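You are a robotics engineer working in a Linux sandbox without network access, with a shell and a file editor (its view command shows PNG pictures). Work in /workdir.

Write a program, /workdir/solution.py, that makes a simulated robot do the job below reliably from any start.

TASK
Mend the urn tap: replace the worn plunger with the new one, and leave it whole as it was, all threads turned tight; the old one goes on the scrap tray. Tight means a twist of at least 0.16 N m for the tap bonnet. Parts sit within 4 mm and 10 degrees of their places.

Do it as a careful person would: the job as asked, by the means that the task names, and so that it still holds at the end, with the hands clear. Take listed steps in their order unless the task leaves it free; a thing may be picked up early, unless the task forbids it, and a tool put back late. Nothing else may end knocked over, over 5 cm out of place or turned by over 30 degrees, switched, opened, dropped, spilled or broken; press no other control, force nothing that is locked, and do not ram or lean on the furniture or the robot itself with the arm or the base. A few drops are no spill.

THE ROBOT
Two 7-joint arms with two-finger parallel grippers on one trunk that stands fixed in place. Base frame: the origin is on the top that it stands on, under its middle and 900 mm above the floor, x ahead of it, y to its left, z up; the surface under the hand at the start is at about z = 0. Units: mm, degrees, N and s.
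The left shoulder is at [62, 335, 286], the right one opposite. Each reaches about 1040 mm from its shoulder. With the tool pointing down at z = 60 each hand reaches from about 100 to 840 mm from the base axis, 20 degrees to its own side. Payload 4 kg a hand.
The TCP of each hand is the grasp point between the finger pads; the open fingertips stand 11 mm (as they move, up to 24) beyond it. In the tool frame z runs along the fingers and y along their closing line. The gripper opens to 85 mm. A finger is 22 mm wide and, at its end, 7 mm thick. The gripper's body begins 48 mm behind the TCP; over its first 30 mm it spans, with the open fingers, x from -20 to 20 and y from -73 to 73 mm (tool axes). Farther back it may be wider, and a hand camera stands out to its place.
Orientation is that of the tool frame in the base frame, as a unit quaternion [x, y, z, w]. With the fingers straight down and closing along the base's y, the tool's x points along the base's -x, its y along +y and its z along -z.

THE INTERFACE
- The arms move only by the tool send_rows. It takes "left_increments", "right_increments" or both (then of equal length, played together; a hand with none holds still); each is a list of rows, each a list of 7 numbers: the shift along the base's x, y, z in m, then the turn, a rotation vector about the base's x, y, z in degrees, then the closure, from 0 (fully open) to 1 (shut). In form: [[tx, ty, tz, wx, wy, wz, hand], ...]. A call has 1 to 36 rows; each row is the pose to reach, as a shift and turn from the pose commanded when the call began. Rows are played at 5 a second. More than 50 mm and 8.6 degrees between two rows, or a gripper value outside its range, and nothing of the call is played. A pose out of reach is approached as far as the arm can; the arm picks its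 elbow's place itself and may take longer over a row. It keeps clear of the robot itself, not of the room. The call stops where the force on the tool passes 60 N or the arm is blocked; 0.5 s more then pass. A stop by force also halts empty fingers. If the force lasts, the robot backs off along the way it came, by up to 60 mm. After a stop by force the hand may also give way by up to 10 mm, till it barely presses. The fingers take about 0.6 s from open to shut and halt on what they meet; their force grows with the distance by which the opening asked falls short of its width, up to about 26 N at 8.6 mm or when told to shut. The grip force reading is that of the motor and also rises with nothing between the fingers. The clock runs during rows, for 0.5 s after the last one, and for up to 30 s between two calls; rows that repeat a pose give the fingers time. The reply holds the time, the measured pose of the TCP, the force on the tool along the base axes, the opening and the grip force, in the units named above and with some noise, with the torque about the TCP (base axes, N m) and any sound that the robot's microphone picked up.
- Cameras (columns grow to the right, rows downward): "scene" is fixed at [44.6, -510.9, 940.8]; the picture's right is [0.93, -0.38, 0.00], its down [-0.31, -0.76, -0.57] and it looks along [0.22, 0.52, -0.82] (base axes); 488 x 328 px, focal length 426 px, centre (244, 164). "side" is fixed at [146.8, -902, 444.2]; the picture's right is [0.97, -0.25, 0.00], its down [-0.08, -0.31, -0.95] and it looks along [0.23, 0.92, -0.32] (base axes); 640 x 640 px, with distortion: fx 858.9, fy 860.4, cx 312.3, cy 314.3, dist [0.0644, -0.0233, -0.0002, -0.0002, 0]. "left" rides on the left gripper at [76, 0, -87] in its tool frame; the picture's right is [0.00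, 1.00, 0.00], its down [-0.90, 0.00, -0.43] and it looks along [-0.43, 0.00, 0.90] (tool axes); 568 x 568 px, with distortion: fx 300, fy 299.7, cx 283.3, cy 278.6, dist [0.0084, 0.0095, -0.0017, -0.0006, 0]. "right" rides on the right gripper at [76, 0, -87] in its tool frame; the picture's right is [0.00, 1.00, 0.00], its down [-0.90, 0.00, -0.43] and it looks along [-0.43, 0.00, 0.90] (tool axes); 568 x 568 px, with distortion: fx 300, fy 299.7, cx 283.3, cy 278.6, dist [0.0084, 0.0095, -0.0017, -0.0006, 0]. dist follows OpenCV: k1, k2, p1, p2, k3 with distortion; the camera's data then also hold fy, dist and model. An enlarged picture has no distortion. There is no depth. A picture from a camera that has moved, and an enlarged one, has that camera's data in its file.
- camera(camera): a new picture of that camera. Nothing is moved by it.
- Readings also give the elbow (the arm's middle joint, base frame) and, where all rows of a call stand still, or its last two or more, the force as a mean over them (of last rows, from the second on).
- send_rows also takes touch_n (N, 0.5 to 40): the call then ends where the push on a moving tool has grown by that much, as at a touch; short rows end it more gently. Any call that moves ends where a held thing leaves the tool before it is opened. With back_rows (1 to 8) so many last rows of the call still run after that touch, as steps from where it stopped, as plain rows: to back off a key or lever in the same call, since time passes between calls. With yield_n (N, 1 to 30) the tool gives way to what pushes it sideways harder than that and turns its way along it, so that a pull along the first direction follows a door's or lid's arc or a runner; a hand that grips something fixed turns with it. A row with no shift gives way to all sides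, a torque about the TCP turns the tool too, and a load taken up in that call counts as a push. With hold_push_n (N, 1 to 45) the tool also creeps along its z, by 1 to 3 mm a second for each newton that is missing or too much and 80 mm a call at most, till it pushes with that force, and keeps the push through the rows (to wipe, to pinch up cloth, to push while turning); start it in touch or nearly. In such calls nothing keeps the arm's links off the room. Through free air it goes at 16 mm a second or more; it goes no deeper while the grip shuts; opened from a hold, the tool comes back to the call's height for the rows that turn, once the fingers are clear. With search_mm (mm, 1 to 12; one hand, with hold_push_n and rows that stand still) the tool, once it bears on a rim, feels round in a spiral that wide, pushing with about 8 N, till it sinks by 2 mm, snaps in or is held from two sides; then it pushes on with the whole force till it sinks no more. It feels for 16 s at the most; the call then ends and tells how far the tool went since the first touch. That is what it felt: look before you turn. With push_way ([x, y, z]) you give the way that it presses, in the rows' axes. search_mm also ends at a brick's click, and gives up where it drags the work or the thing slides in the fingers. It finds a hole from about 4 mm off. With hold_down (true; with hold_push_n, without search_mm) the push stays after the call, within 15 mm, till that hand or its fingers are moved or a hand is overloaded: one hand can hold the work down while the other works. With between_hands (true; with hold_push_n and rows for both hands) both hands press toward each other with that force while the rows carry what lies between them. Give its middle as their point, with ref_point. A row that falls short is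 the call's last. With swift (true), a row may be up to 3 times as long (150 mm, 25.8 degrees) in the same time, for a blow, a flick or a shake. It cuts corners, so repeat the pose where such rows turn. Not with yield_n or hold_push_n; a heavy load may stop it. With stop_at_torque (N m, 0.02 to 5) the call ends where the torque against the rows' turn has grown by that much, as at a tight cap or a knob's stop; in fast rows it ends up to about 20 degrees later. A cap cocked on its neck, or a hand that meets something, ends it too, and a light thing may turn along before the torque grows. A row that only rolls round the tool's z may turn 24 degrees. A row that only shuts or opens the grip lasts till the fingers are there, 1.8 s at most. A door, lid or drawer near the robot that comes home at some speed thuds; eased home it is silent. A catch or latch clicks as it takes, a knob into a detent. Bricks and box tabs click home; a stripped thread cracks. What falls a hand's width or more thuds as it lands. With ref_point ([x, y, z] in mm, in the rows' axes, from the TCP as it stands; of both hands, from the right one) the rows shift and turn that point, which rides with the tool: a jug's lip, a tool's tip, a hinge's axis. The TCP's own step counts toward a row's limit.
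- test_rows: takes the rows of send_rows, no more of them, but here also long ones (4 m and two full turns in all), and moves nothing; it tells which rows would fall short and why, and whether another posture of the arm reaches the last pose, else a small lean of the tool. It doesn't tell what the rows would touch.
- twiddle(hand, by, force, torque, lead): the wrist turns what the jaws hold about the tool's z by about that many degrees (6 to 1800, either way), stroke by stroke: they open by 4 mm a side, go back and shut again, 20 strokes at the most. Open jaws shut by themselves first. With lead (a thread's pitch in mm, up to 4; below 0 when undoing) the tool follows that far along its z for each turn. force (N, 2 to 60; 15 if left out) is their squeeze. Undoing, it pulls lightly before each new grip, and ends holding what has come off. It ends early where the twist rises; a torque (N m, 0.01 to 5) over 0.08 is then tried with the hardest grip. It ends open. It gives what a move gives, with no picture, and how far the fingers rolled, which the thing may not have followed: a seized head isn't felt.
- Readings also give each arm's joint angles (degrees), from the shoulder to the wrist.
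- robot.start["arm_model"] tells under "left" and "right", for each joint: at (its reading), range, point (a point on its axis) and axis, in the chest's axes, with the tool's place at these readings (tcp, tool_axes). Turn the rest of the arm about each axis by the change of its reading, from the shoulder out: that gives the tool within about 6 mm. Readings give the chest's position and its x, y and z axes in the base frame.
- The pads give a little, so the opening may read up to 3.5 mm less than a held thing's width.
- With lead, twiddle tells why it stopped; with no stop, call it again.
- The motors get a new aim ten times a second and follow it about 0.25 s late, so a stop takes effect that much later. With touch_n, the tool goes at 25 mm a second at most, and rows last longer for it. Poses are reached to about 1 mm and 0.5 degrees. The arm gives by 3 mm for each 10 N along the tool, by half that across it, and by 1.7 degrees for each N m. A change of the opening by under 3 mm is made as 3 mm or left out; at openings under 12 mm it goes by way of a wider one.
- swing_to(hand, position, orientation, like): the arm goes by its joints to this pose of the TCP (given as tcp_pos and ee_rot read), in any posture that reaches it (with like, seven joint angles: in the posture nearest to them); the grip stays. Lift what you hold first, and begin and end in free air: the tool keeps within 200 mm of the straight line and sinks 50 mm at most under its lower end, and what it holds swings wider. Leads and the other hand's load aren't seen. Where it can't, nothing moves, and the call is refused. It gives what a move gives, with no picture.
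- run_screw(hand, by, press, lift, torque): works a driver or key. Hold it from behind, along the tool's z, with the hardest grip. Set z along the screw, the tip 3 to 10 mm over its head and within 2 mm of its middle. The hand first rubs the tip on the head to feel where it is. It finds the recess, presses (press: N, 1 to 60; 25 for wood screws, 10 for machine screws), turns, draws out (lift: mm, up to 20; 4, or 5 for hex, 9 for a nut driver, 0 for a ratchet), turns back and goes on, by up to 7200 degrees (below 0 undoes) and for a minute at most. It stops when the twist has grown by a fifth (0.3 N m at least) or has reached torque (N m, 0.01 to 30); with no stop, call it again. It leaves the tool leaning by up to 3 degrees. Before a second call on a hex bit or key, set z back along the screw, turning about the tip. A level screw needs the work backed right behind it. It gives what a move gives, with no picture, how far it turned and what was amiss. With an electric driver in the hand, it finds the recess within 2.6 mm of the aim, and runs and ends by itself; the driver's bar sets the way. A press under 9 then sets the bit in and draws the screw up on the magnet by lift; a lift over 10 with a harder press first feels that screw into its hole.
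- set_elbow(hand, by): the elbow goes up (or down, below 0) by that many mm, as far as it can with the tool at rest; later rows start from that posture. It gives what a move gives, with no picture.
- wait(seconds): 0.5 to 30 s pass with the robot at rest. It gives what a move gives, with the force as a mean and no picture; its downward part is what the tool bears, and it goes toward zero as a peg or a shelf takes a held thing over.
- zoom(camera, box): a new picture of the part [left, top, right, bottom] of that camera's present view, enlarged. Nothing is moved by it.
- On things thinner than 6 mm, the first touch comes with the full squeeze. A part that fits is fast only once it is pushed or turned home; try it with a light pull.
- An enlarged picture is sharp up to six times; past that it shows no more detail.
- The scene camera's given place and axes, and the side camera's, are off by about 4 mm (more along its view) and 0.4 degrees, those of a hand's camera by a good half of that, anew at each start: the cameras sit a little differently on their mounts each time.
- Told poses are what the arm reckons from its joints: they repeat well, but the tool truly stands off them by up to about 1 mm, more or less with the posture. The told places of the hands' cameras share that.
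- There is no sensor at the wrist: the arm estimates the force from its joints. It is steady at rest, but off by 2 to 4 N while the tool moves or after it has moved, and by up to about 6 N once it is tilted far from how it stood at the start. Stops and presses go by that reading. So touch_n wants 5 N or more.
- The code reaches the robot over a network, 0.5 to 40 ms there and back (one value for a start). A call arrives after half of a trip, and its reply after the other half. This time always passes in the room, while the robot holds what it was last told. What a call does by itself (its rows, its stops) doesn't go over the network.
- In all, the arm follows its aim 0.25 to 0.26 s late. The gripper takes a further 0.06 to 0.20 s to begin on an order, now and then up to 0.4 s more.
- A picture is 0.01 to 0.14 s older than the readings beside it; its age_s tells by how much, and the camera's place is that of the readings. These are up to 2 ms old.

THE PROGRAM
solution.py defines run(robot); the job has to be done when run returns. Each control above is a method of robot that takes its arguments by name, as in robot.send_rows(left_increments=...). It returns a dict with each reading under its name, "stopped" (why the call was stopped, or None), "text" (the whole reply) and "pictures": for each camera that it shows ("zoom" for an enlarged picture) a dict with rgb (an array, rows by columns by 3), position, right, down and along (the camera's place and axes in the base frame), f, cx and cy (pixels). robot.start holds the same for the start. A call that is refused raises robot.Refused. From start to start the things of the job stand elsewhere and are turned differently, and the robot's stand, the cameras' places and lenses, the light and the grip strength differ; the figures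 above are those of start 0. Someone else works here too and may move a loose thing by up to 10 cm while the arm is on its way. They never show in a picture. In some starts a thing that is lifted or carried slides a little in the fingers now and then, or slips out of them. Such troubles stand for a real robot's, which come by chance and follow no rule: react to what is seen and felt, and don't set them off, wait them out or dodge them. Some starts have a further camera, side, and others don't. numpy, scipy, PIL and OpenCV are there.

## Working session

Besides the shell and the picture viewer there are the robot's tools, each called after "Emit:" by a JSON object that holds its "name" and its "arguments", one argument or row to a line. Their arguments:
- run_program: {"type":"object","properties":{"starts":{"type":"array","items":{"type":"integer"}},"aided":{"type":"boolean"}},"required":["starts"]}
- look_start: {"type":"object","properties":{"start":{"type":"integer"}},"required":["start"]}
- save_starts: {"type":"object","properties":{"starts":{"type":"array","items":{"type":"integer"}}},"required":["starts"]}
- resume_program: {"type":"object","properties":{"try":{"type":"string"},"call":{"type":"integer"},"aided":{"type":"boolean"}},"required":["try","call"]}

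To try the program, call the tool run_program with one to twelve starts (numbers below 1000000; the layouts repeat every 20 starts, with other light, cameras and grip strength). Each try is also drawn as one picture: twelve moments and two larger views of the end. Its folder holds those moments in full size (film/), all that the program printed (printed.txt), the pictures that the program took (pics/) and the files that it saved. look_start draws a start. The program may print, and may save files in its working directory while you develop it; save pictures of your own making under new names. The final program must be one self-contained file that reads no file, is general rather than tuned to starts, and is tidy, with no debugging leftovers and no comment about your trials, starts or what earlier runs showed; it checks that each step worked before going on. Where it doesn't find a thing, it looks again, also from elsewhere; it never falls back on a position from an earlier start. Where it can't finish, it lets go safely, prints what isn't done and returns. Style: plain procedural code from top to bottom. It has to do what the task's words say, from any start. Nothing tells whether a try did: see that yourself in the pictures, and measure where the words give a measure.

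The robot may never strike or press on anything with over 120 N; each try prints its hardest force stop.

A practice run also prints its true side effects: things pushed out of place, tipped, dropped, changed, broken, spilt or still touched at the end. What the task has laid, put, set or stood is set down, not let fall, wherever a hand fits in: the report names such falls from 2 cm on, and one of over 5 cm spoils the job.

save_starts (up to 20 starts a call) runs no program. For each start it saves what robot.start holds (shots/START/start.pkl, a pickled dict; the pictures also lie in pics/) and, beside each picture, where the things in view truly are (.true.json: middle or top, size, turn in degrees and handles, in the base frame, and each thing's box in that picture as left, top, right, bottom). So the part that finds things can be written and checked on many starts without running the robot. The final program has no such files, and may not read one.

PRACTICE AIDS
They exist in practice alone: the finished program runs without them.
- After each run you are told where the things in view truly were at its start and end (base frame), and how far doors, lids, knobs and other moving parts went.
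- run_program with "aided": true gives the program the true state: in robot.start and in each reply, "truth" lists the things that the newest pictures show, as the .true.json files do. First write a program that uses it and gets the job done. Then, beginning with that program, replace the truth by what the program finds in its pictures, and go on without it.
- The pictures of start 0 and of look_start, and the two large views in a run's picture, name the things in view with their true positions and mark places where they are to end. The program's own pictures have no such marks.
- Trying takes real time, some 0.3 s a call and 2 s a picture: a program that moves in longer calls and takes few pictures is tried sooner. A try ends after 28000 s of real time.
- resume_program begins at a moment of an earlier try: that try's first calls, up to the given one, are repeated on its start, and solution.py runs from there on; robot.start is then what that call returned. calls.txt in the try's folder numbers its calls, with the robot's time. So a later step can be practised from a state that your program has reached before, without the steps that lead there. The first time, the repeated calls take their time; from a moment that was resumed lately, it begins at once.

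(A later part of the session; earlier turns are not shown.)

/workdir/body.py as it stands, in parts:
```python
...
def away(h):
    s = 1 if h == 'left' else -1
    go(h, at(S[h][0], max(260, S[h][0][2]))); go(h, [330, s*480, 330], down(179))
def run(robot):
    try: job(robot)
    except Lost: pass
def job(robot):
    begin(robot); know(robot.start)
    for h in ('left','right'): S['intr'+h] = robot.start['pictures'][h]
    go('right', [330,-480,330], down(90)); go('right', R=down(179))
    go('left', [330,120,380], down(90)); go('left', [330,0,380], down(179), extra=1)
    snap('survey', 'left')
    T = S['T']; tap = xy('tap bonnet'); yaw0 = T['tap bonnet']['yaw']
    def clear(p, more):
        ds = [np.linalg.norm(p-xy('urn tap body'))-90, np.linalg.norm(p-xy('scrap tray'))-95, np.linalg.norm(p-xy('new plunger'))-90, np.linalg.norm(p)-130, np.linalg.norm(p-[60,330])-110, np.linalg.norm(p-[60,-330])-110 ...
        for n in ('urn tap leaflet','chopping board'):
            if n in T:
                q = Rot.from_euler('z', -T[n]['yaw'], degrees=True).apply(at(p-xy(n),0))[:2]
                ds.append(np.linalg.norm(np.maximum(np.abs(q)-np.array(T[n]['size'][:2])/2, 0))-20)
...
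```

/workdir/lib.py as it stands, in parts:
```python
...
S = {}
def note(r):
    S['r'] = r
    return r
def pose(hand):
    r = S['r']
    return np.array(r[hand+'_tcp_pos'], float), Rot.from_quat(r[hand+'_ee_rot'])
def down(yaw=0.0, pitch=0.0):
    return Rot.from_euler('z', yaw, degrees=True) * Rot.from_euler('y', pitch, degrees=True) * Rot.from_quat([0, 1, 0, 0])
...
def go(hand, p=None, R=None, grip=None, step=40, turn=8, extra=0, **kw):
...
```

Emit:
{"name": "run_program", "arguments": {
  "starts": [0,1,2,3,4,5,6,7,8,9,10,11],
  "aided": true
}}

```text
start 0: the program crashed; ended at 9 s after 5 calls; force stops 0; side effects: none; picture: runs/011_start0/film.png
truly, at the start (base frame, mm): urn tap body middle [239.0, -68.0, 50.0], turned -77.0 degrees; new plunger middle [267.0, 158.0, 40.0], turned -91.0 degrees; tap bonnet middle [225.0, -71.0, 135.0], turned -77.0 degrees; scrap tray middle [281.0, -260.0, 15.0], turned 36.0 degrees; urn tap leaflet middle [662.0, 120.0, 133.0], turned -85.0 degrees; chopping board middle [650.0, -320.0, 7.0], turned 90.0 degrees; spares tray middle [267.0, 178.0, 9.0], turned -91.0 degrees
truly, at the end (base frame, mm): urn tap body middle [239.0, -68.0, 50.0], turned -77.0 degrees; new plunger middle [267.0, 158.0, 40.0], turned -91.0 degrees; tap bonnet middle [225.0, -71.0, 135.0], turned -77.0 degrees; scrap tray middle [281.0, -260.0, 15.0], turned 36.0 degrees; spares tray middle [267.0, 178.0, 9.0], turned -91.0 degrees; chopping board middle [650.0, -320.0, 7.0], turned 90.0 degrees
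Traceback (most recent call last):
  File "solution.py", line 152, in run
    try: job(robot)
         ~~~^^^^^^^
  File "solution.py", line 159, in job
    snap('survey', 'left')
    ~~~~^^^^^^^^^^^^^^^^^^
  File "solution.py", line 99, in snap
    log(tag, h, r, r['pictures'][h]); know(r); return r
    ~~~^^^^^^^^^^^^^^^^^^^^^^^^^^^^^
  File "solution.py", line 95, in log
    d.update(hand=hand, tcp=r[hand+'_tcp_pos'], quat=r[hand+'_ee_rot'], gap=r[hand+'_finger_gap'], truth=r.get('truth'))
                            ~^^^^^^^^^^^^^^^^^
KeyError: 'left_tcp_pos'

start 1: the program crashed; ended at 12 s after 5 calls; force stops 0; side effects: none; picture: runs/011_start1/film.png
truly, at the start (base frame, mm): urn tap body middle [299.0, 75.0, 50.0], turned -51.0 degrees; new plunger middle [336.0, 312.0, 40.0], turned -71.0 degrees; tap bonnet middle [287.0, 66.0, 135.0], turned -51.0 degrees; scrap tray middle [205.0, -153.0, 15.0], turned 4.0 degrees; urn tap leaflet middle [603.0, 302.0, 133.0], turned -84.0 degrees; spares tray middle [330.0, 331.0, 9.0], turned -71.0 degrees; chopping board middle [650.0, -220.0, 7.0], turned 90.0 degrees
truly, at the end (base frame, mm): urn tap body middle [299.0, 75.0, 50.0], turned -51.0 degrees; new plunger middle [336.0, 312.0, 40.0], turned -71.0 degrees; tap bonnet middle [287.0, 66.0, 135.0], turned -51.0 degrees; scrap tray middle [205.0, -153.0, 15.0], turned 4.0 degrees; tea towel middle [549.0, -580.0, 3.0], its own corners [[661.0, -671.0, 1.0], [662.0, -664.0, 3.0], [653.0, -666.0, 5.0], [651.0, -669.0, 6.0]], 26% lying open
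Traceback (most recent call last):
  File "solution.py", line 152, in run
    try: job(robot)
         ~~~^^^^^^^
  File "solution.py", line 159, in job
    snap('survey', 'left')
    ~~~~^^^^^^^^^^^^^^^^^^
  File "solution.py", line 99, in snap
    log(tag, h, r, r['pictures'][h]); know(r); return r
    ~~~^^^^^^^^^^^^^^^^^^^^^^^^^^^^^
  File "solution.py", line 95, in log
    d.update(hand=hand, tcp=r[hand+'_tcp_pos'], quat=r[hand+'_ee_rot'], gap=r[hand+'_finger_gap'], truth=r.get('truth'))
                            ~^^^^^^^^^^^^^^^^^
KeyError: 'left_tcp_pos'

start 2: the program crashed; ended at 12 s after 5 calls; force stops 0; side effects: none; picture: runs/011_start2/film.png
truly, at the start (base frame, mm): urn tap body middle [172.0, -56.0, 50.0], turned -88.0 degrees; new plunger middle [269.0, 114.0, 40.0], turned -70.0 degrees; tap bonnet middle [157.0, -57.0, 135.0], turned -88.0 degrees; scrap tray middle [278.0, -262.0, 15.0], turned -76.0 degrees; urn tap leaflet middle [586.0, 77.0, 133.0], turned -106.0 degrees; chopping board middle [600.0, -420.0, 7.0], turned 90.0 degrees; spares tray middle [262.0, 133.0, 9.0], turned -70.0 degrees
truly, at the end (base frame, mm): urn tap body middle [172.0, -56.0, 50.0], turned -88.0 degrees; new plunger middle [269.0, 114.0, 40.0], turned -70.0 degrees; tap bonnet middle [157.0, -57.0, 135.0], turned -88.0 degrees; scrap tray middle [278.0, -262.0, 15.0], turned -76.0 degrees; urn tap leaflet middle [586.0, 77.0, 133.0], turned -106.0 degrees; spares tray middle [262.0, 133.0, 9.0], turned -70.0 degrees; chopping board middle [600.0, -420.0, 7.0], turned 90.0 degrees
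Traceback (most recent call last):
  File "solution.py", line 152, in run
    try: job(robot)
         ~~~^^^^^^^
  File "solution.py", line 159, in job
    snap('survey', 'left')
    ~~~~^^^^^^^^^^^^^^^^^^
  File "solution.py", line 99, in snap
    log(tag, h, r, r['pictures'][h]); know(r); return r
    ~~~^^^^^^^^^^^^^^^^^^^^^^^^^^^^^
  File "solution.py", line 95, in log
    d.update(hand=hand, tcp=r[hand+'_tcp_pos'], quat=r[hand+'_ee_rot'], gap=r[hand+'_finger_gap'], truth=r.get('truth'))
                            ~^^^^^^^^^^^^^^^^^
KeyError: 'left_tcp_pos'

start 3: the program crashed; ended at 12 s after 5 calls; force stops 0; side effects: none; picture: runs/011_start3/film.png
truly, at the start (base frame, mm): urn tap body middle [332.0, 26.0, 50.0], turned -27.0 degrees; new plunger middle [303.0, 257.0, 40.0], turned -65.0 degrees; tap bonnet middle [326.0, 12.0, 135.0], turned -27.0 degrees; scrap tray middle [223.0, -196.0, 15.0], turned 78.0 degrees; spares tray middle [294.0, 275.0, 9.0], turned -65.0 degrees; urn tap leaflet middle [626.0, 151.0, 133.0], turned -89.0 degrees
truly, at the end (base frame, mm): urn tap body middle [332.0, 26.0, 50.0], turned -27.0 degrees; new plunger middle [303.0, 257.0, 40.0], turned -65.0 degrees; tap bonnet middle [326.0, 12.0, 135.0], turned -27.0 degrees; scrap tray middle [223.0, -196.0, 15.0], turned 78.0 degrees; urn tap leaflet middle [626.0, 151.0, 133.0], turned -89.0 degrees
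Traceback (most recent call last):
  File "solution.py", line 152, in run
    try: job(robot)
         ~~~^^^^^^^
  File "solution.py", line 159, in job
    snap('survey', 'left')
    ~~~~^^^^^^^^^^^^^^^^^^
  File "solution.py", line 99, in snap
    log(tag, h, r, r['pictures'][h]); know(r); return r
    ~~~^^^^^^^^^^^^^^^^^^^^^^^^^^^^^
  File "solution.py", line 95, in log
    d.update(hand=hand, tcp=r[hand+'_tcp_pos'], quat=r[hand+'_ee_rot'], gap=r[hand+'_finger_gap'], truth=r.get('truth'))
                            ~^^^^^^^^^^^^^^^^^
KeyError: 'left_tcp_pos'

start 4: the program crashed; ended at 9 s after 5 calls; force stops 0; side effects: none; picture: runs/011_start4/film.png
truly, at the start (base frame, mm): urn tap body middle [382.0, -81.0, 50.0], turned -134.0 degrees; new plunger middle [274.0, 161.0, 40.0], turned -88.0 degrees; tap bonnet middle [371.0, -71.0, 135.0], turned -134.0 degrees; scrap tray middle [311.0, -298.0, 15.0], turned -78.0 degrees; urn tap leaflet middle [622.0, 112.0, 133.0], turned -96.0 degrees; chopping board middle [650.0, -370.0, 7.0], turned 90.0 degrees; spares tray middle [273.0, 181.0, 9.0], turned -88.0 degrees
truly, at the end (base frame, mm): urn tap body middle [382.0, -81.0, 50.0], turned -134.0 degrees; new plunger middle [274.0, 161.0, 40.0], turned -88.0 degrees; tap bonnet middle [371.0, -71.0, 135.0], turned -134.0 degrees; scrap tray middle [311.0, -298.0, 15.0], turned -78.0 degrees; spares tray middle [273.0, 181.0, 9.0], turned -88.0 degrees; chopping board middle [650.0, -370.0, 7.0], turned 90.0 degrees; urn tap leaflet middle [622.0, 112.0, 133.0], turned -96.0 degrees
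Traceback (most recent call last):
  File "solution.py", line 152, in run
    try: job(robot)
         ~~~^^^^^^^
  File "solution.py", line 159, in job
    snap('survey', 'left')
    ~~~~^^^^^^^^^^^^^^^^^^
  File "solution.py", line 99, in snap
    log(tag, h, r, r['pictures'][h]); know(r); return r
    ~~~^^^^^^^^^^^^^^^^^^^^^^^^^^^^^
  File "solution.py", line 95, in log
    d.update(hand=hand, tcp=r[hand+'_tcp_pos'], quat=r[hand+'_ee_rot'], gap=r[hand+'_finger_gap'], truth=r.get('truth'))
                            ~^^^^^^^^^^^^^^^^^
KeyError: 'left_tcp_pos'

start 5: the program crashed; ended at 10 s after 5 calls; force stops 0; side effects: none; picture: runs/011_start5/film.png
truly, at the start (base frame, mm): urn tap body middle [156.0, 67.0, 50.0], turned -68.0 degrees; new plunger middle [244.0, 219.0, 40.0], turned -98.0 degrees; tap bonnet middle [142.0, 61.0, 135.0], turned -68.0 degrees; scrap tray middle [255.0, -182.0, 15.0], turned 95.0 degrees; urn tap leaflet middle [496.0, 171.0, 133.0], turned -102.0 degrees; spares tray middle [247.0, 239.0, 9.0], turned -98.0 degrees; chopping board middle [600.0, -320.0, 7.0], turned 90.0 degrees
truly, at the end (base frame, mm): urn tap body middle [156.0, 67.0, 50.0], turned -68.0 degrees; new plunger middle [244.0, 219.0, 40.0], turned -98.0 degrees; tap bonnet middle [142.0, 61.0, 135.0], turned -68.0 degrees; scrap tray middle [255.0, -182.0, 15.0], turned 95.0 degrees; urn tap leaflet middle [496.0, 171.0, 133.0], turned -102.0 degrees; chopping board middle [600.0, -320.0, 7.0], turned 90.0 degrees; spares tray middle [247.0, 239.0, 9.0], turned -98.0 degrees
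Traceback (most recent call last):
  File "solution.py", line 152, in run
    try: job(robot)
         ~~~^^^^^^^
  File "solution.py", line 159, in job
    snap('survey', 'left')
    ~~~~^^^^^^^^^^^^^^^^^^
  File "solution.py", line 99, in snap
    log(tag, h, r, r['pictures'][h]); know(r); return r
    ~~~^^^^^^^^^^^^^^^^^^^^^^^^^^^^^
  File "solution.py", line 95, in log
    d.update(hand=hand, tcp=r[hand+'_tcp_pos'], quat=r[hand+'_ee_rot'], gap=r[hand+'_finger_gap'], truth=r.get('truth'))
                            ~^^^^^^^^^^^^^^^^^
KeyError: 'left_tcp_pos'

start 6: the program crashed; ended at 9 s after 5 calls; force stops 0; side effects: none; picture: runs/011_start6/film.png
truly, at the start (base frame, mm): urn tap body middle [175.0, -22.0, 50.0], turned -59.0 degrees; new plunger middle [300.0, 195.0, 40.0], turned -95.0 degrees; tap bonnet middle [162.0, -30.0, 135.0], turned -59.0 degrees; scrap tray middle [234.0, -255.0, 15.0], turned -16.0 degrees; urn tap leaflet middle [582.0, 156.0, 133.0], turned -108.0 degrees; spares tray middle [302.0, 215.0, 9.0], turned -95.0 degrees; chopping board middle [600.0, -320.0, 7.0], turned 90.0 degrees
truly, at the end (base frame, mm): urn tap body middle [175.0, -22.0, 50.0], turned -59.0 degrees; new plunger middle [300.0, 195.0, 40.0], turned -95.0 degrees; tap bonnet middle [162.0, -30.0, 135.0], turned -59.0 degrees; scrap tray middle [234.0, -255.0, 15.0], turned -16.0 degrees; urn tap leaflet middle [582.0, 156.0, 133.0], turned -108.0 degrees; chopping board middle [600.0, -320.0, 7.0], turned 90.0 degrees; spares tray middle [302.0, 215.0, 9.0], turned -95.0 degrees
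Traceback (most recent call last):
  File "solution.py", line 152, in run
    try: job(robot)
         ~~~^^^^^^^
  File "solution.py", line 159, in job
    snap('survey', 'left')
    ~~~~^^^^^^^^^^^^^^^^^^
  File "solution.py", line 99, in snap
    log(tag, h, r, r['pictures'][h]); know(r); return r
    ~~~^^^^^^^^^^^^^^^^^^^^^^^^^^^^^
  File "solution.py", line 95, in log
    d.update(hand=hand, tcp=r[hand+'_tcp_pos'], quat=r[hand+'_ee_rot'], gap=r[hand+'_finger_gap'], truth=r.get('truth'))
                            ~^^^^^^^^^^^^^^^^^
KeyError: 'left_tcp_pos'

start 7: the program crashed; ended at 12 s after 5 calls; force stops 0; side effects: none; picture: runs/011_start7/film.png
truly, at the start (base frame, mm): urn tap body middle [364.0, -88.0, 50.0], turned -129.0 degrees; new plunger middle [300.0, 116.0, 40.0], turned -97.0 degrees; tap bonnet middle [352.0, -79.0, 135.0], turned -129.0 degrees; scrap tray middle [251.0, -319.0, 15.0], turned 57.0 degrees; chopping board middle [650.0, -420.0, 7.0], turned 90.0 degrees; urn tap leaflet middle [628.0, 120.0, 133.0], turned -73.0 degrees; spares tray middle [302.0, 136.0, 9.0], turned -97.0 degrees
truly, at the end (base frame, mm): urn tap body middle [364.0, -88.0, 50.0], turned -129.0 degrees; new plunger middle [300.0, 116.0, 40.0], turned -97.0 degrees; tap bonnet middle [352.0, -79.0, 135.0], turned -129.0 degrees; scrap tray middle [251.0, -319.0, 15.0], turned 57.0 degrees; spares tray middle [302.0, 136.0, 9.0], turned -97.0 degrees; urn tap leaflet middle [628.0, 120.0, 133.0], turned -73.0 degrees
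Traceback (most recent call last):
  File "solution.py", line 152, in run
    try: job(robot)
         ~~~^^^^^^^
  File "solution.py", line 159, in job
    snap('survey', 'left')
    ~~~~^^^^^^^^^^^^^^^^^^
  File "solution.py", line 99, in snap
    log(tag, h, r, r['pictures'][h]); know(r); return r
    ~~~^^^^^^^^^^^^^^^^^^^^^^^^^^^^^
  File "solution.py", line 95, in log
    d.update(hand=hand, tcp=r[hand+'_tcp_pos'], quat=r[hand+'_ee_rot'], gap=r[hand+'_finger_gap'], truth=r.get('truth'))
                            ~^^^^^^^^^^^^^^^^^
KeyError: 'left_tcp_pos'

start 8: the program crashed; ended at 12 s after 5 calls; force stops 0; side effects: none; picture: runs/011_start8/film.png
truly, at the start (base frame, mm): urn tap body middle [272.0, -8.0, 50.0], turned -43.0 degrees; new plunger middle [211.0, 165.0, 40.0], turned -99.0 degrees; tap bonnet middle [261.0, -19.0, 135.0], turned -43.0 degrees; scrap tray middle [214.0, -297.0, 15.0], turned 110.0 degrees; urn tap leaflet middle [560.0, 81.0, 133.0], turned -97.0 degrees; spares tray middle [214.0, 185.0, 9.0], turned -99.0 degrees
truly, at the end (base frame, mm): urn tap body middle [272.0, -8.0, 50.0], turned -43.0 degrees; new plunger middle [211.0, 165.0, 40.0], turned -99.0 degrees; tap bonnet middle [261.0, -19.0, 135.0], turned -43.0 degrees; scrap tray middle [214.0, -297.0, 15.0], turned 110.0 degrees; urn tap leaflet middle [560.0, 81.0, 133.0], turned -97.0 degrees; chopping board middle [550.0, -370.0, 7.0], turned 90.0 degrees; spares tray middle [214.0, 185.0, 9.0], turned -99.0 degrees
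Traceback (most recent call last):
  File "solution.py", line 152, in run
    try: job(robot)
         ~~~^^^^^^^
  File "solution.py", line 159, in job
    snap('survey', 'left')
    ~~~~^^^^^^^^^^^^^^^^^^
  File "solution.py", line 99, in snap
    log(tag, h, r, r['pictures'][h]); know(r); return r
    ~~~^^^^^^^^^^^^^^^^^^^^^^^^^^^^^
  File "solution.py", line 95, in log
    d.update(hand=hand, tcp=r[hand+'_tcp_pos'], quat=r[hand+'_ee_rot'], gap=r[hand+'_finger_gap'], truth=r.get('truth'))
                            ~^^^^^^^^^^^^^^^^^
KeyError: 'left_tcp_pos'

start 9: the program crashed; ended at 10 s after 5 calls; force stops 0; side effects: none; picture: runs/011_start9/film.png
truly, at the start (base frame, mm): urn tap body middle [174.0, 18.0, 50.0], turned -58.0 degrees; new plunger middle [216.0, 253.0, 40.0], turned -107.0 degrees; tap bonnet middle [161.0, 11.0, 135.0], turned -58.0 degrees; scrap tray middle [199.0, -196.0, 15.0], turned 148.0 degrees; urn tap leaflet middle [512.0, 221.0, 133.0], turned -81.0 degrees; spares tray middle [222.0, 272.0, 9.0], turned -107.0 degrees; chopping board middle [550.0, -270.0, 7.0], turned 90.0 degrees
truly, at the end (base frame, mm): urn tap body middle [174.0, 18.0, 50.0], turned -58.0 degrees; new plunger middle [216.0, 253.0, 40.0], turned -107.0 degrees; tap bonnet middle [161.0, 11.0, 135.0], turned -58.0 degrees; scrap tray middle [199.0, -196.0, 15.0], turned 148.0 degrees; chopping board middle [550.0, -270.0, 7.0], turned 90.0 degrees; urn tap leaflet middle [512.0, 221.0, 133.0], turned -81.0 degrees; tea towel middle [449.0, -630.0, 3.0], its own corners [[561.0, -721.0, 1.0], [562.0, -714.0, 3.0], [553.0, -716.0, 5.0], [551.0, -719.0, 6.0]], 26% lying open
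Traceback (most recent call last):
  File "solution.py", line 152, in run
    try: job(robot)
         ~~~^^^^^^^
  File "solution.py", line 159, in job
    snap('survey', 'left')
    ~~~~^^^^^^^^^^^^^^^^^^
  File "solution.py", line 99, in snap
    log(tag, h, r, r['pictures'][h]); know(r); return r
    ~~~^^^^^^^^^^^^^^^^^^^^^^^^^^^^^
  File "solution.py", line 95, in log
    d.update(hand=hand, tcp=r[hand+'_tcp_pos'], quat=r[hand+'_ee_rot'], gap=r[hand+'_finger_gap'], truth=r.get('truth'))
                            ~^^^^^^^^^^^^^^^^^
KeyError: 'left_tcp_pos'

start 10: the program crashed; ended at 11 s after 5 calls; force stops 0; side effects: none; picture: runs/011_start10/film.png
truly, at the start (base frame, mm): urn tap body middle [205.0, 79.0, 50.0], turned -19.0 degrees; new plunger middle [236.0, 223.0, 40.0], turned -81.0 degrees; tap bonnet middle [200.0, 65.0, 135.0], turned -19.0 degrees; scrap tray middle [264.0, -175.0, 15.0], turned -162.0 degrees; urn tap leaflet middle [486.0, 209.0, 133.0], turned -104.0 degrees; spares tray middle [233.0, 242.0, 9.0], turned -81.0 degrees; chopping board middle [550.0, -270.0, 7.0], turned 90.0 degrees
truly, at the end (base frame, mm): urn tap body middle [205.0, 79.0, 50.0], turned -19.0 degrees; new plunger middle [236.0, 223.0, 40.0], turned -81.0 degrees; tap bonnet middle [200.0, 65.0, 135.0], turned -19.0 degrees; scrap tray middle [264.0, -175.0, 15.0], turned -162.0 degrees; urn tap leaflet middle [486.0, 209.0, 133.0], turned -104.0 degrees; chopping board middle [550.0, -270.0, 7.0], turned 90.0 degrees; tea towel middle [449.0, -630.0, 3.0], its own corners [[561.0, -721.0, 1.0], [562.0, -714.0, 3.0], [553.0, -716.0, 5.0], [551.0, -719.0, 6.0]], 26% lying open
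Traceback (most recent call last):
  File "solution.py", line 152, in run
    try: job(robot)
         ~~~^^^^^^^
  File "solution.py", line 159, in job
    snap('survey', 'left')
    ~~~~^^^^^^^^^^^^^^^^^^
  File "solution.py", line 99, in snap
    log(tag, h, r, r['pictures'][h]); know(r); return r
    ~~~^^^^^^^^^^^^^^^^^^^^^^^^^^^^^
  File "solution.py", line 95, in log
    d.update(hand=hand, tcp=r[hand+'_tcp_pos'], quat=r[hand+'_ee_rot'], gap=r[hand+'_finger_gap'], truth=r.get('truth'))
                            ~^^^^^^^^^^^^^^^^^
KeyError: 'left_tcp_pos'

start 11: the program crashed; ended at 9 s after 5 calls; force stops 0; side effects: none; picture: runs/011_start11/film.png
truly, at the start (base frame, mm): urn tap body middle [290.0, 116.0, 50.0], turned -138.0 degrees; new plunger middle [203.0, 306.0, 40.0], turned -110.0 degrees; tap bonnet middle [280.0, 127.0, 135.0], turned -138.0 degrees; scrap tray middle [149.0, -88.0, 15.0], turned 173.0 degrees; urn tap leaflet middle [551.0, 264.0, 133.0], turned -101.0 degrees; chopping board middle [550.0, -220.0, 7.0], turned 90.0 degrees
truly, at the end (base frame, mm): urn tap body middle [290.0, 116.0, 50.0], turned -138.0 degrees; new plunger middle [203.0, 306.0, 40.0], turned -110.0 degrees; tap bonnet middle [280.0, 127.0, 135.0], turned -138.0 degrees; scrap tray middle [149.0, -88.0, 15.0], turned 173.0 degrees; urn tap leaflet middle [551.0, 264.0, 133.0], turned -101.0 degrees; tea towel middle [449.0, -580.0, 3.0], its own corners [[561.0, -671.0, 1.0], [562.0, -664.0, 3.0], [553.0, -666.0, 5.0], [551.0, -669.0, 6.0]], 26% lying open; spares tray middle [210.0, 324.0, 9.0], turned -110.0 degrees; chopping board middle [550.0, -220.0, 7.0], turned 90.0 degrees
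Traceback (most recent call last):
  File "solution.py", line 152, in run
    try: job(robot)
         ~~~^^^^^^^
  File "solution.py", line 159, in job
    snap('survey', 'left')
    ~~~~^^^^^^^^^^^^^^^^^^
  File "solution.py", line 99, in snap
    log(tag, h, r, r['pictures'][h]); know(r); return r
    ~~~^^^^^^^^^^^^^^^^^^^^^^^^^^^^^
  File "solution.py", line 95, in log
    d.update(hand=hand, tcp=r[hand+'_tcp_pos'], quat=r[hand+'_ee_rot'], gap=r[hand+'_finger_gap'], truth=r.get('truth'))
                            ~^^^^^^^^^^^^^^^^^
KeyError: 'left_tcp_pos'
```

```bash
cd /workdir; python3 - <<'EOF'
s=open('lib.py').read()
s=s.replace("    S['r'] = r\n","    S['r'] = {**S.get('r', {}), **r}\n    r = S['r']\n")
s=s.replace("S = {}\n","S = {}\n_log = open('log.txt','w')\nimport builtins\ndef print(*a): builtins.print(*a, file=_log, flush=True)\n")
s+='''
def home(h):
    s = 1 if h == 'left' else -1
    p = pose(h)[0]
    go(h, [p[0], p[1], max(p[2], 380)])
    go(h, [360, s*max(s*p[1], 250), 400])
    r = note(S['robot'].swing_to(hand=h, position=[340, s*400, 380], orientation=list(down(179).as_quat()), like=[-13, 0, 0, 100, 0, 80, 13*s]))
    S[h] = list(pose(h))+[0.0]
    print('home', h, r['time'], r[h+'_joint angles'], r[h+'_tcp_pos'], r['stopped'])
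'''
open('lib.py','w').write(s)
b=open('body.py').read()
b=b.replace("""    go('right', [330,-480,330], down(90)); go('right', R=down(179))
    go('left', [330,120,380], down(90)); go('left', [330,0,380], down(179), extra=1)""","""    first = 'left' if pose('left')[0][1] > -pose('right')[0][1] else 'right'
    home(first); home('left' if first == 'right' else 'right')
    go('left', [330,0,380], down(179), extra=1)""").replace("[330, s*480, 330]","[340, s*420, 380]")
b=b.replace("    except Lost: pass","    except Lost: pass\n    except Exception:\n        import traceback; print(traceback.format_exc()); builtins.print('EXC')")
open('body.py','w').write(b)
EOF
cat lib.py body.py > solution.py
```

```text
(no output)
```

Emit:
{"name": "run_program", "arguments": {
  "starts": [5,2],
  "aided": true
}}

```text
start 5: the program ran to its end; ended at 271 s after 165 calls; force stops 0; side effects: none; picture: runs/012_start5/film.png
truly, at the start (base frame, mm): urn tap body middle [156.0, 67.0, 50.0], turned -68.0 degrees; new plunger middle [244.0, 219.0, 40.0], turned -98.0 degrees; tap bonnet middle [142.0, 61.0, 135.0], turned -68.0 degrees; scrap tray middle [255.0, -182.0, 15.0], turned 95.0 degrees; urn tap leaflet middle [496.0, 171.0, 133.0], turned -102.0 degrees; spares tray middle [247.0, 239.0, 9.0], turned -98.0 degrees; chopping board middle [600.0, -320.0, 7.0], turned 90.0 degrees
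truly, at the end (base frame, mm): urn tap body middle [155.0, 67.0, 50.0], turned -68.0 degrees; new plunger middle [142.0, 61.0, 102.0], turned -98.0 degrees; tap bonnet middle [141.0, 61.0, 135.0], turned -69.0 degrees; worn plunger middle [254.0, -182.0, 40.0], turned -69.0 degrees; scrap tray middle [255.0, -182.0, 15.0], turned 95.0 degrees; spares tray middle [247.0, 239.0, 9.0], turned -98.0 degrees; urn tap leaflet middle [496.0, 171.0, 133.0], turned -102.0 degrees; label drawer middle [1.0, -50.0, -129.0], slid to 0.0 (shut 0.0, open 240.0)
truly, parts that move: label drawer slides from 0 (shut) to 240 (open) mm: 0 at the start, 0 to 0 on the way, 0 at the end; scoop drawer slides from 0 (shut) to 240 (open) mm: 0 at the start, 0 to 0 on the way, 0 at the end

start 2: the program ran to its end; ended at 270 s after 165 calls; force stops 0; side effects: none; picture: runs/012_start2/film.png
truly, at the start (base frame, mm): urn tap body middle [172.0, -56.0, 50.0], turned -88.0 degrees; new plunger middle [269.0, 114.0, 40.0], turned -70.0 degrees; tap bonnet middle [157.0, -57.0, 135.0], turned -88.0 degrees; scrap tray middle [278.0, -262.0, 15.0], turned -76.0 degrees; urn tap leaflet middle [586.0, 77.0, 133.0], turned -106.0 degrees; chopping board middle [600.0, -420.0, 7.0], turned 90.0 degrees; spares tray middle [262.0, 133.0, 9.0], turned -70.0 degrees
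truly, at the end (base frame, mm): urn tap body middle [172.0, -56.0, 50.0], turned -88.0 degrees; new plunger middle [157.0, -57.0, 102.0], turned -74.0 degrees; tap spring middle [157.0, -57.0, 105.0], turned -88.0 degrees; tap bonnet middle [157.0, -57.0, 135.0], turned -89.0 degrees; worn plunger middle [278.0, -262.0, 40.0], turned -82.0 degrees; scrap tray middle [278.0, -262.0, 15.0], turned -76.0 degrees; spares tray middle [262.0, 133.0, 9.0], turned -70.0 degrees
```

```bash
cd /workdir; for d in runs/012*; do echo $d; cut -c1-150 $d/log.txt | sed "s/\['stopped in.*//"; done
```

```text
runs/012_start2
home right 11.6 [10.9, -4.3, 23.0, 97.0, 1.8, 87.1, 10.9] [340.4, -400.2, 379.9] None
home left 22.6 [-16.3, -3.6, -1.7, 96.5, -0.2, 86.7, 15.5] [340.3, 400.1, 380.1] None
spots [array([ 310.62724586, -101.70647971]), array([353.01331557, -17.26613384])] [np.float64(55.967789541055566), np.float64(65.84939873586356)]
undo t=49 [157.2, -56.4, 140.9] yaw -94.6 F [0.1, 0.9, -3.7] Mz 0.01 g 41.6 34.7 
      T tap bonnet [157.0, -57.0, 137.0] 93.0 0 [92.0, 182.0]
pull t=94 [156.9, -57.1, 150.8] yaw -95.1 F [-1.2, -0.8, -2.9] Mz 0.01 g 41.2 34.3 
      T tap bonnet [157.0, -57.0, 146.0] -84.0 1 [101.0, 192.0]
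put tap bonnet t=102 [310.4, -102.1, 49.5] yaw 179.2 F [-4.0, -2.3, -1.9] Mz 0.12 g 41.2 34.9 
      T tap bonnet [311.0, -102.0, 45.0] -169.0 0 [0.0, 90.0]
grip tap spring t=111 [157.2, -56.8, 127.6] yaw 179.2 F [0.5, -2.7, -0.1] Mz -0.03 g 19.6 35.0 
put tap spring t=119 [353.0, -17.2, 39.8] yaw 179.2 F [-1.5, -2.5, -1.3] Mz 0.14 g 19.6 34.8 
      T tap spring [353.0, -17.0, 17.0] -88.0 0 [0.0, 34.0]
grip worn plunger t=132 [156.9, -57.3, 135.0] yaw 178.9 F [-0.3, 0.9, -1.8] Mz 0.05 g 10.1 34.6 
put worn plunger t=140 [277.6, -262.3, 72.8] yaw 178.9 F [-0.8, -0.2, 0.4] Mz -0.07 g 10.1 34.4 
      T worn plunger [278.0, -262.0, 40.0] -82.0 0 [4.0, 76.0]
grip new plunger t=158 [268.3, 114.0, 73.1] yaw 178.6 F [0.2, -3.5, -1.1] Mz 0.02 g 10.1 34.9 
insert t=167 [156.6, -57.2, 134.9] yaw 178.6 F [-1.2, -1.9, -0.5] Mz -0.01 g 9.7 34.6 
      T new plunger [157.0, -57.0, 102.0] -74.0 0 [66.0, 138.0]
grip tap spring t=177 [352.8, -16.6, 40.1] yaw 178.6 F [-3.8, -1.5, -1.1] Mz 0.05 g 19.6 34.8 
spring on t=188 [157.3, -56.9, 128.0] yaw 178.6 F [-0.6, -2.8, 1.0] Mz 0.05 g 19.6 34.9 
      T tap spring [157.0, -57.0, 105.0] -88.0 0 [88.0, 122.0]
grip tap bonnet t=198 [310.1, -101.7, 50.7] yaw 178.6 F [-0.7, -3.5, -1.2] Mz 0.02 g 40.9 34.7 
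bonnet on t=209 [156.7, -57.7, 148.5] yaw -103.2 F [-1.8, -3.7, 0.7] Mz 0.13 g 40.9 34.2 
      T tap bonnet [157.0, -57.0, 143.0] -89.0 0 [98.0, 188.0]
twiddle {'by': 200, 'force': 30, 'lead': 2.5, 'torque': 0.3} t=269 [156.6, -56.8, 142.4] yaw -179.0 F [-2.9, -3.9, -1.0] Mz 0.04 g 61.9 0.0 ['fingers 
      T tap bonnet [157.0, -57.0, 135.0] -89.0 0 [90.0, 180.0]
yaw0 -88.0
runs/012_start5
home left 8.3 [-6.2, -3.8, 7.4, 96.6, 0.5, 87.0, 14.4] [339.7, 399.9, 380.4] None
home right 20.7 [8.4, -4.3, 20.7, 96.9, 1.6, 87.2, 11.2] [340.0, -399.9, 380.1] None
spots [array([275.55404557, -27.10968682]), array([301.20066644,  76.97334666])] [np.float64(61.24812929383725), np.float64(54.49326026474361)]
undo t=48 [141.8, 61.8, 140.9] yaw -94.8 F [1.0, 1.7, 1.4] Mz -0.2 g 42.0 29.6 
      T tap bonnet [142.0, 61.0, 137.0] 112.0 0 [92.0, 182.0]
pull t=92 [142.3, 61.1, 150.8] yaw -95.1 F [1.3, -1.5, -1.1] Mz -0.33 g 42.0 29.4 
      T tap bonnet [142.0, 61.0, 146.0] -67.0 0 [101.0, 191.0]
put tap bonnet t=100 [275.5, -27.1, 49.4] yaw 178.6 F [-0.2, -1.8, 1.0] Mz -0.01 g 42.0 29.8 
      T tap bonnet [275.0, -27.0, 45.0] -153.0 0 [0.0, 90.0]
grip tap spring t=109 [142.0, 61.5, 127.6] yaw 178.6 F [-0.2, -1.2, 2.2] Mz -0.11 g 19.2 29.5 
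put tap spring t=117 [301.8, 76.7, 39.6] yaw 178.6 F [-1.7, -0.6, 0.4] Mz 0.04 g 19.2 29.8 
      T tap spring [301.0, 77.0, 17.0] -69.0 0 [0.0, 34.0]
grip worn plunger t=131 [142.1, 61.0, 135.4] yaw 178.9 F [0.6, 0.5, 0.4] Mz 0.03 g 10.0 30.0 
put worn plunger t=139 [255.2, -182.0, 73.2] yaw 178.9 F [-0.7, -0.2, 2.1] Mz -0.07 g 10.0 30.1 
      T worn plunger [254.0, -182.0, 40.0] -69.0 0 [4.0, 76.0]
grip new plunger t=157 [244.7, 219.1, 73.2] yaw 179.3 F [1.2, 0.4, 0.2] Mz -0.12 g 10.0 29.5 
insert t=166 [142.2, 61.0, 135.1] yaw 179.3 F [-1.4, -1.4, 1.5] Mz 0.12 g 10.0 29.7 
      T new plunger [141.0, 61.0, 102.0] -98.0 0 [66.0, 138.0]
grip tap spring t=177 [300.5, 77.7, 39.8] yaw 179.2 F [0.4, -1.8, 0.7] Mz 0.05 g 19.2 29.5 
spring on t=186 [142.0, 62.0, 127.7] yaw 179.2 F [-1.7, -0.1, -1.0] Mz -0.01 g 19.2 29.5 
      T tap spring [143.0, 62.0, 105.0] -70.0 0 [88.0, 122.0]
grip tap bonnet t=196 [274.7, -27.6, 49.8] yaw 179.2 F [-1.3, -0.9, 1.6] Mz -0.11 g 42.0 29.4 
bonnet on t=206 [141.5, 60.4, 147.8] yaw -98.8 F [1.5, -1.1, 0.3] Mz 0.12 g 42.0 30.2 
      T tap bonnet [141.0, 61.0, 143.0] -71.0 0 [98.0, 188.0]
twiddle {'by': 200, 'force': 30, 'lead': 2.5, 'torque': 0.3} t=270 [141.3, 60.9, 140.9] yaw -162.1 F [-1.0, 0.2, 0.7] Mz -0.15 g 60.9 0.0 ['fingers ro
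      T tap bonnet [141.0, 61.0, 135.0] -69.0 0 [90.0, 180.0]
yaw0 -68.0
```

Emit:
{"name": "run_program", "arguments": {
  "starts": [1,3,4,6,7,8,9,10,11,12],
  "aided": true
}}

```text
start 1: the program ran to its end; ended at 139 s after 81 calls; force stops 0; side effects: none; picture: runs/013_start1/film.png
truly, at the start (base frame, mm): urn tap body middle [299.0, 75.0, 50.0], turned -51.0 degrees; new plunger middle [336.0, 312.0, 40.0], turned -71.0 degrees; tap bonnet middle [287.0, 66.0, 135.0], turned -51.0 degrees; scrap tray middle [205.0, -153.0, 15.0], turned 4.0 degrees; urn tap leaflet middle [603.0, 302.0, 133.0], turned -84.0 degrees; spares tray middle [330.0, 331.0, 9.0], turned -71.0 degrees; chopping board middle [650.0, -220.0, 7.0], turned 90.0 degrees
truly, at the end (base frame, mm): urn tap body middle [298.0, 75.0, 50.0], turned -51.0 degrees; new plunger middle [336.0, 312.0, 40.0], turned -71.0 degrees; tap spring middle [339.0, -63.0, 39.0], turned -51.0 degrees; tap bonnet middle [169.0, 137.0, 45.0], turned -136.0 degrees; worn plunger middle [339.0, -63.0, 36.0], turned -51.0 degrees; scrap tray middle [205.0, -153.0, 15.0], turned 4.0 degrees; spares tray middle [330.0, 331.0, 9.0], turned -71.0 degrees; urn tap leaflet middle [603.0, 302.0, 133.0], turned -84.0 degrees; chopping board middle [650.0, -220.0, 7.0], turned 90.0 degrees
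truly, parts that move: label drawer slides from 0 (shut) to 240 (open) mm: 0 at the start, 0 to 0 on the way, 0 at the end; scoop drawer slides from 0 (shut) to 240 (open) mm: 0 at the start, 0 to 0 on the way, 0 at the end

start 3: the program ran to its end; ended at 280 s after 165 calls; force stops 0; side effects: none; picture: runs/013_start3/film.png
truly, at the start (base frame, mm): urn tap body middle [332.0, 26.0, 50.0], turned -27.0 degrees; new plunger middle [303.0, 257.0, 40.0], turned -65.0 degrees; tap bonnet middle [326.0, 12.0, 135.0], turned -27.0 degrees; scrap tray middle [223.0, -196.0, 15.0], turned 78.0 degrees; spares tray middle [294.0, 275.0, 9.0], turned -65.0 degrees; urn tap leaflet middle [626.0, 151.0, 133.0], turned -89.0 degrees
truly, at the end (base frame, mm): urn tap body middle [332.0, 26.0, 50.0], turned -27.0 degrees; new plunger middle [326.0, 12.0, 102.0], turned -65.0 degrees; tap spring middle [327.0, 12.0, 105.0], turned -29.0 degrees; tap bonnet middle [326.0, 12.0, 135.0], turned -28.0 degrees; worn plunger middle [225.0, -193.0, 40.0], turned -27.0 degrees; scrap tray middle [223.0, -196.0, 15.0], turned 78.0 degrees; spares tray middle [294.0, 275.0, 9.0], turned -65.0 degrees; urn tap leaflet middle [626.0, 151.0, 133.0], turned -89.0 degrees

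start 4: the program ran to its end; ended at 292 s after 171 calls; force stops 0; side effects: none; picture: runs/013_start4/film.png
truly, at the start (base frame, mm): urn tap body middle [382.0, -81.0, 50.0], turned -134.0 degrees; new plunger middle [274.0, 161.0, 40.0], turned -88.0 degrees; tap bonnet middle [371.0, -71.0, 135.0], turned -134.0 degrees; scrap tray middle [311.0, -298.0, 15.0], turned -78.0 degrees; urn tap leaflet middle [622.0, 112.0, 133.0], turned -96.0 degrees; chopping board middle [650.0, -370.0, 7.0], turned 90.0 degrees; spares tray middle [273.0, 181.0, 9.0], turned -88.0 degrees
truly, at the end (base frame, mm): urn tap body middle [381.0, -81.0, 50.0], turned -134.0 degrees; new plunger middle [371.0, -71.0, 102.0], turned -88.0 degrees; tap spring middle [371.0, -72.0, 105.0], turned -144.0 degrees; tap bonnet middle [371.0, -71.0, 135.0], turned 44.0 degrees; worn plunger middle [311.0, -297.0, 40.0], turned -134.0 degrees; scrap tray middle [311.0, -298.0, 15.0], turned -78.0 degrees; urn tap leaflet middle [622.0, 112.0, 133.0], turned -96.0 degrees; spares tray middle [273.0, 181.0, 9.0], turned -88.0 degrees

start 6: the program ran to its end; ended at 261 s after 165 calls; force stops 0; side effects: none; picture: runs/013_start6/film.png
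truly, at the start (base frame, mm): urn tap body middle [175.0, -22.0, 50.0], turned -59.0 degrees; new plunger middle [300.0, 195.0, 40.0], turned -95.0 degrees; tap bonnet middle [162.0, -30.0, 135.0], turned -59.0 degrees; scrap tray middle [234.0, -255.0, 15.0], turned -16.0 degrees; urn tap leaflet middle [582.0, 156.0, 133.0], turned -108.0 degrees; spares tray middle [302.0, 215.0, 9.0], turned -95.0 degrees; chopping board middle [600.0, -320.0, 7.0], turned 90.0 degrees
truly, at the end (base frame, mm): urn tap body middle [175.0, -22.0, 50.0], turned -59.0 degrees; new plunger middle [195.0, -31.0, 54.0], turned -103.0 degrees; tap spring middle [105.0, -150.0, 9.0], turned -11.0 degrees; tap bonnet middle [265.0, -92.0, 24.0], turned 50.0 degrees; worn plunger middle [236.0, -255.0, 40.0], turned -46.0 degrees; scrap tray middle [234.0, -255.0, 15.0], turned -16.0 degrees; spares tray middle [302.0, 215.0, 9.0], turned -95.0 degrees

start 7: the program ran to its end; ended at 277 s after 165 calls; force stops 0; side effects: none; picture: runs/013_start7/film.png
truly, at the start (base frame, mm): urn tap body middle [364.0, -88.0, 50.0], turned -129.0 degrees; new plunger middle [300.0, 116.0, 40.0], turned -97.0 degrees; tap bonnet middle [352.0, -79.0, 135.0], turned -129.0 degrees; scrap tray middle [251.0, -319.0, 15.0], turned 57.0 degrees; chopping board middle [650.0, -420.0, 7.0], turned 90.0 degrees; urn tap leaflet middle [628.0, 120.0, 133.0], turned -73.0 degrees; spares tray middle [302.0, 136.0, 9.0], turned -97.0 degrees
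truly, at the end (base frame, mm): urn tap body middle [363.0, -88.0, 50.0], turned -129.0 degrees; new plunger middle [352.0, -79.0, 102.0], turned -106.0 degrees; tap spring middle [351.0, -79.0, 105.0], turned -129.0 degrees; tap bonnet middle [352.0, -79.0, 135.0], turned -129.0 degrees; worn plunger middle [254.0, -319.0, 40.0], turned -135.0 degrees; scrap tray middle [251.0, -319.0, 15.0], turned 57.0 degrees; spares tray middle [302.0, 136.0, 9.0], turned -97.0 degrees; urn tap leaflet middle [628.0, 120.0, 133.0], turned -73.0 degrees
truly, parts that move: label drawer slides from 0 (shut) to 240 (open) mm: 0 at the start, 0 to 0 on the way, 0 at the end; scoop drawer slides from 0 (shut) to 240 (open) mm: 0 at the start, 0 to 0 on the way, 0 at the end

start 8: the program ran to its end; ended at 291 s after 175 calls; force stops 0; side effects: none; picture: runs/013_start8/film.png
truly, at the start (base frame, mm): urn tap body middle [272.0, -8.0, 50.0], turned -43.0 degrees; new plunger middle [211.0, 165.0, 40.0], turned -99.0 degrees; tap bonnet middle [261.0, -19.0, 135.0], turned -43.0 degrees; scrap tray middle [214.0, -297.0, 15.0], turned 110.0 degrees; urn tap leaflet middle [560.0, 81.0, 133.0], turned -97.0 degrees; spares tray middle [214.0, 185.0, 9.0], turned -99.0 degrees
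truly, at the end (base frame, mm): urn tap body middle [272.0, -9.0, 50.0], turned -43.0 degrees; new plunger middle [261.0, -19.0, 102.0], turned -100.0 degrees; tap spring middle [261.0, -18.0, 105.0], turned -38.0 degrees; tap bonnet middle [261.0, -19.0, 135.0], turned -45.0 degrees; worn plunger middle [215.0, -297.0, 40.0], turned -51.0 degrees; scrap tray middle [214.0, -297.0, 15.0], turned 110.0 degrees; spares tray middle [214.0, 185.0, 9.0], turned -99.0 degrees; urn tap leaflet middle [560.0, 81.0, 133.0], turned -97.0 degrees

start 9: the program ran to its end; ended at 164 s after 105 calls; force stops 0; side effects: none; picture: runs/013_start9/film.png
truly, at the start (base frame, mm): urn tap body middle [174.0, 18.0, 50.0], turned -58.0 degrees; new plunger middle [216.0, 253.0, 40.0], turned -107.0 degrees; tap bonnet middle [161.0, 11.0, 135.0], turned -58.0 degrees; scrap tray middle [199.0, -196.0, 15.0], turned 148.0 degrees; urn tap leaflet middle [512.0, 221.0, 133.0], turned -81.0 degrees; spares tray middle [222.0, 272.0, 9.0], turned -107.0 degrees; chopping board middle [550.0, -270.0, 7.0], turned 90.0 degrees
truly, at the end (base frame, mm): urn tap body middle [174.0, 18.0, 50.0], turned -58.0 degrees; new plunger middle [216.0, 253.0, 40.0], turned -107.0 degrees; tap spring middle [309.0, 73.0, 17.0], turned -58.0 degrees; tap bonnet middle [315.0, -33.0, 45.0], turned -140.0 degrees; worn plunger middle [201.0, -195.0, 40.0], turned -55.0 degrees; scrap tray middle [199.0, -196.0, 15.0], turned 148.0 degrees; spares tray middle [222.0, 272.0, 9.0], turned -107.0 degrees; urn tap leaflet middle [512.0, 221.0, 133.0], turned -81.0 degrees
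truly, parts that move: label drawer slides from 0 (shut) to 240 (open) mm: 0 at the start, 0 to 0 on the way, 0 at the end; scoop drawer slides from 0 (shut) to 240 (open) mm: 0 at the start, 0 to 0 on the way, 0 at the end

start 10: the program ran to its end; ended at 272 s after 165 calls; force stops 0; side effects: none; picture: runs/013_start10/film.png
truly, at the start (base frame, mm): urn tap body middle [205.0, 79.0, 50.0], turned -19.0 degrees; new plunger middle [236.0, 223.0, 40.0], turned -81.0 degrees; tap bonnet middle [200.0, 65.0, 135.0], turned -19.0 degrees; scrap tray middle [264.0, -175.0, 15.0], turned -162.0 degrees; urn tap leaflet middle [486.0, 209.0, 133.0], turned -104.0 degrees; spares tray middle [233.0, 242.0, 9.0], turned -81.0 degrees; chopping board middle [550.0, -270.0, 7.0], turned 90.0 degrees
truly, at the end (base frame, mm): urn tap body middle [205.0, 79.0, 50.0], turned -19.0 degrees; new plunger middle [200.0, 64.0, 102.0], turned -81.0 degrees; tap spring middle [200.0, 66.0, 105.0], turned -19.0 degrees; tap bonnet middle [200.0, 65.0, 135.0], turned -19.0 degrees; worn plunger middle [263.0, -175.0, 40.0], turned -19.0 degrees; scrap tray middle [264.0, -175.0, 15.0], turned -162.0 degrees; spares tray middle [233.0, 242.0, 9.0], turned -81.0 degrees; urn tap leaflet middle [486.0, 209.0, 133.0], turned -104.0 degrees; tea towel middle [449.0, -630.0, 3.0], its own corners [[561.0, -721.0, 1.0], [562.0, -714.0, 3.0], [553.0, -716.0, 5.0], [551.0, -719.0, 6.0]], 26% lying open

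start 11: the program ran to its end; ended at 168 s after 105 calls; force stops 0; side effects: none; picture: runs/013_start11/film.png
truly, at the start (base frame, mm): urn tap body middle [290.0, 116.0, 50.0], turned -138.0 degrees; new plunger middle [203.0, 306.0, 40.0], turned -110.0 degrees; tap bonnet middle [280.0, 127.0, 135.0], turned -138.0 degrees; scrap tray middle [149.0, -88.0, 15.0], turned 173.0 degrees; urn tap leaflet middle [551.0, 264.0, 133.0], turned -101.0 degrees; chopping board middle [550.0, -220.0, 7.0], turned 90.0 degrees
truly, at the end (base frame, mm): urn tap body middle [290.0, 116.0, 50.0], turned -138.0 degrees; new plunger middle [203.0, 306.0, 40.0], turned -110.0 degrees; tap spring middle [146.0, 159.0, 17.0], turned -154.0 degrees; tap bonnet middle [343.0, 252.0, 45.0], turned 137.0 degrees; worn plunger middle [150.0, -88.0, 40.0], turned -138.0 degrees; scrap tray middle [149.0, -88.0, 15.0], turned 173.0 degrees; spares tray middle [210.0, 324.0, 9.0], turned -110.0 degrees; tea towel middle [449.0, -580.0, 3.0], its own corners [[561.0, -671.0, 1.0], [562.0, -664.0, 3.0], [553.0, -666.0, 5.0], [551.0, -669.0, 6.0]], 26% lying open; urn tap leaflet middle [551.0, 264.0, 133.0], turned -101.0 degrees

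start 12: the program ran to its end; ended at 275 s after 165 calls; force stops 0; side effects: none; picture: runs/013_start12/film.png
truly, at the start (base frame, mm): urn tap body middle [252.0, -16.0, 50.0], turned -149.0 degrees; new plunger middle [207.0, 190.0, 40.0], turned -114.0 degrees; tap bonnet middle [244.0, -3.0, 135.0], turned -149.0 degrees; scrap tray middle [208.0, -215.0, 15.0], turned -58.0 degrees; urn tap leaflet middle [513.0, 203.0, 133.0], turned -89.0 degrees; chopping board middle [600.0, -320.0, 7.0], turned 90.0 degrees; spares tray middle [215.0, 209.0, 9.0], turned -114.0 degrees
truly, at the end (base frame, mm): urn tap body middle [252.0, -16.0, 50.0], turned -149.0 degrees; new plunger middle [244.0, -3.0, 102.0], turned -113.0 degrees; tap spring middle [243.0, -3.0, 105.0], turned -147.0 degrees; tap bonnet middle [244.0, -3.0, 135.0], turned -147.0 degrees; worn plunger middle [210.0, -213.0, 40.0], turned -145.0 degrees; scrap tray middle [208.0, -215.0, 15.0], turned -58.0 degrees; spares tray middle [215.0, 209.0, 9.0], turned -114.0 degrees; urn tap leaflet middle [513.0, 203.0, 133.0], turned -89.0 degrees
```

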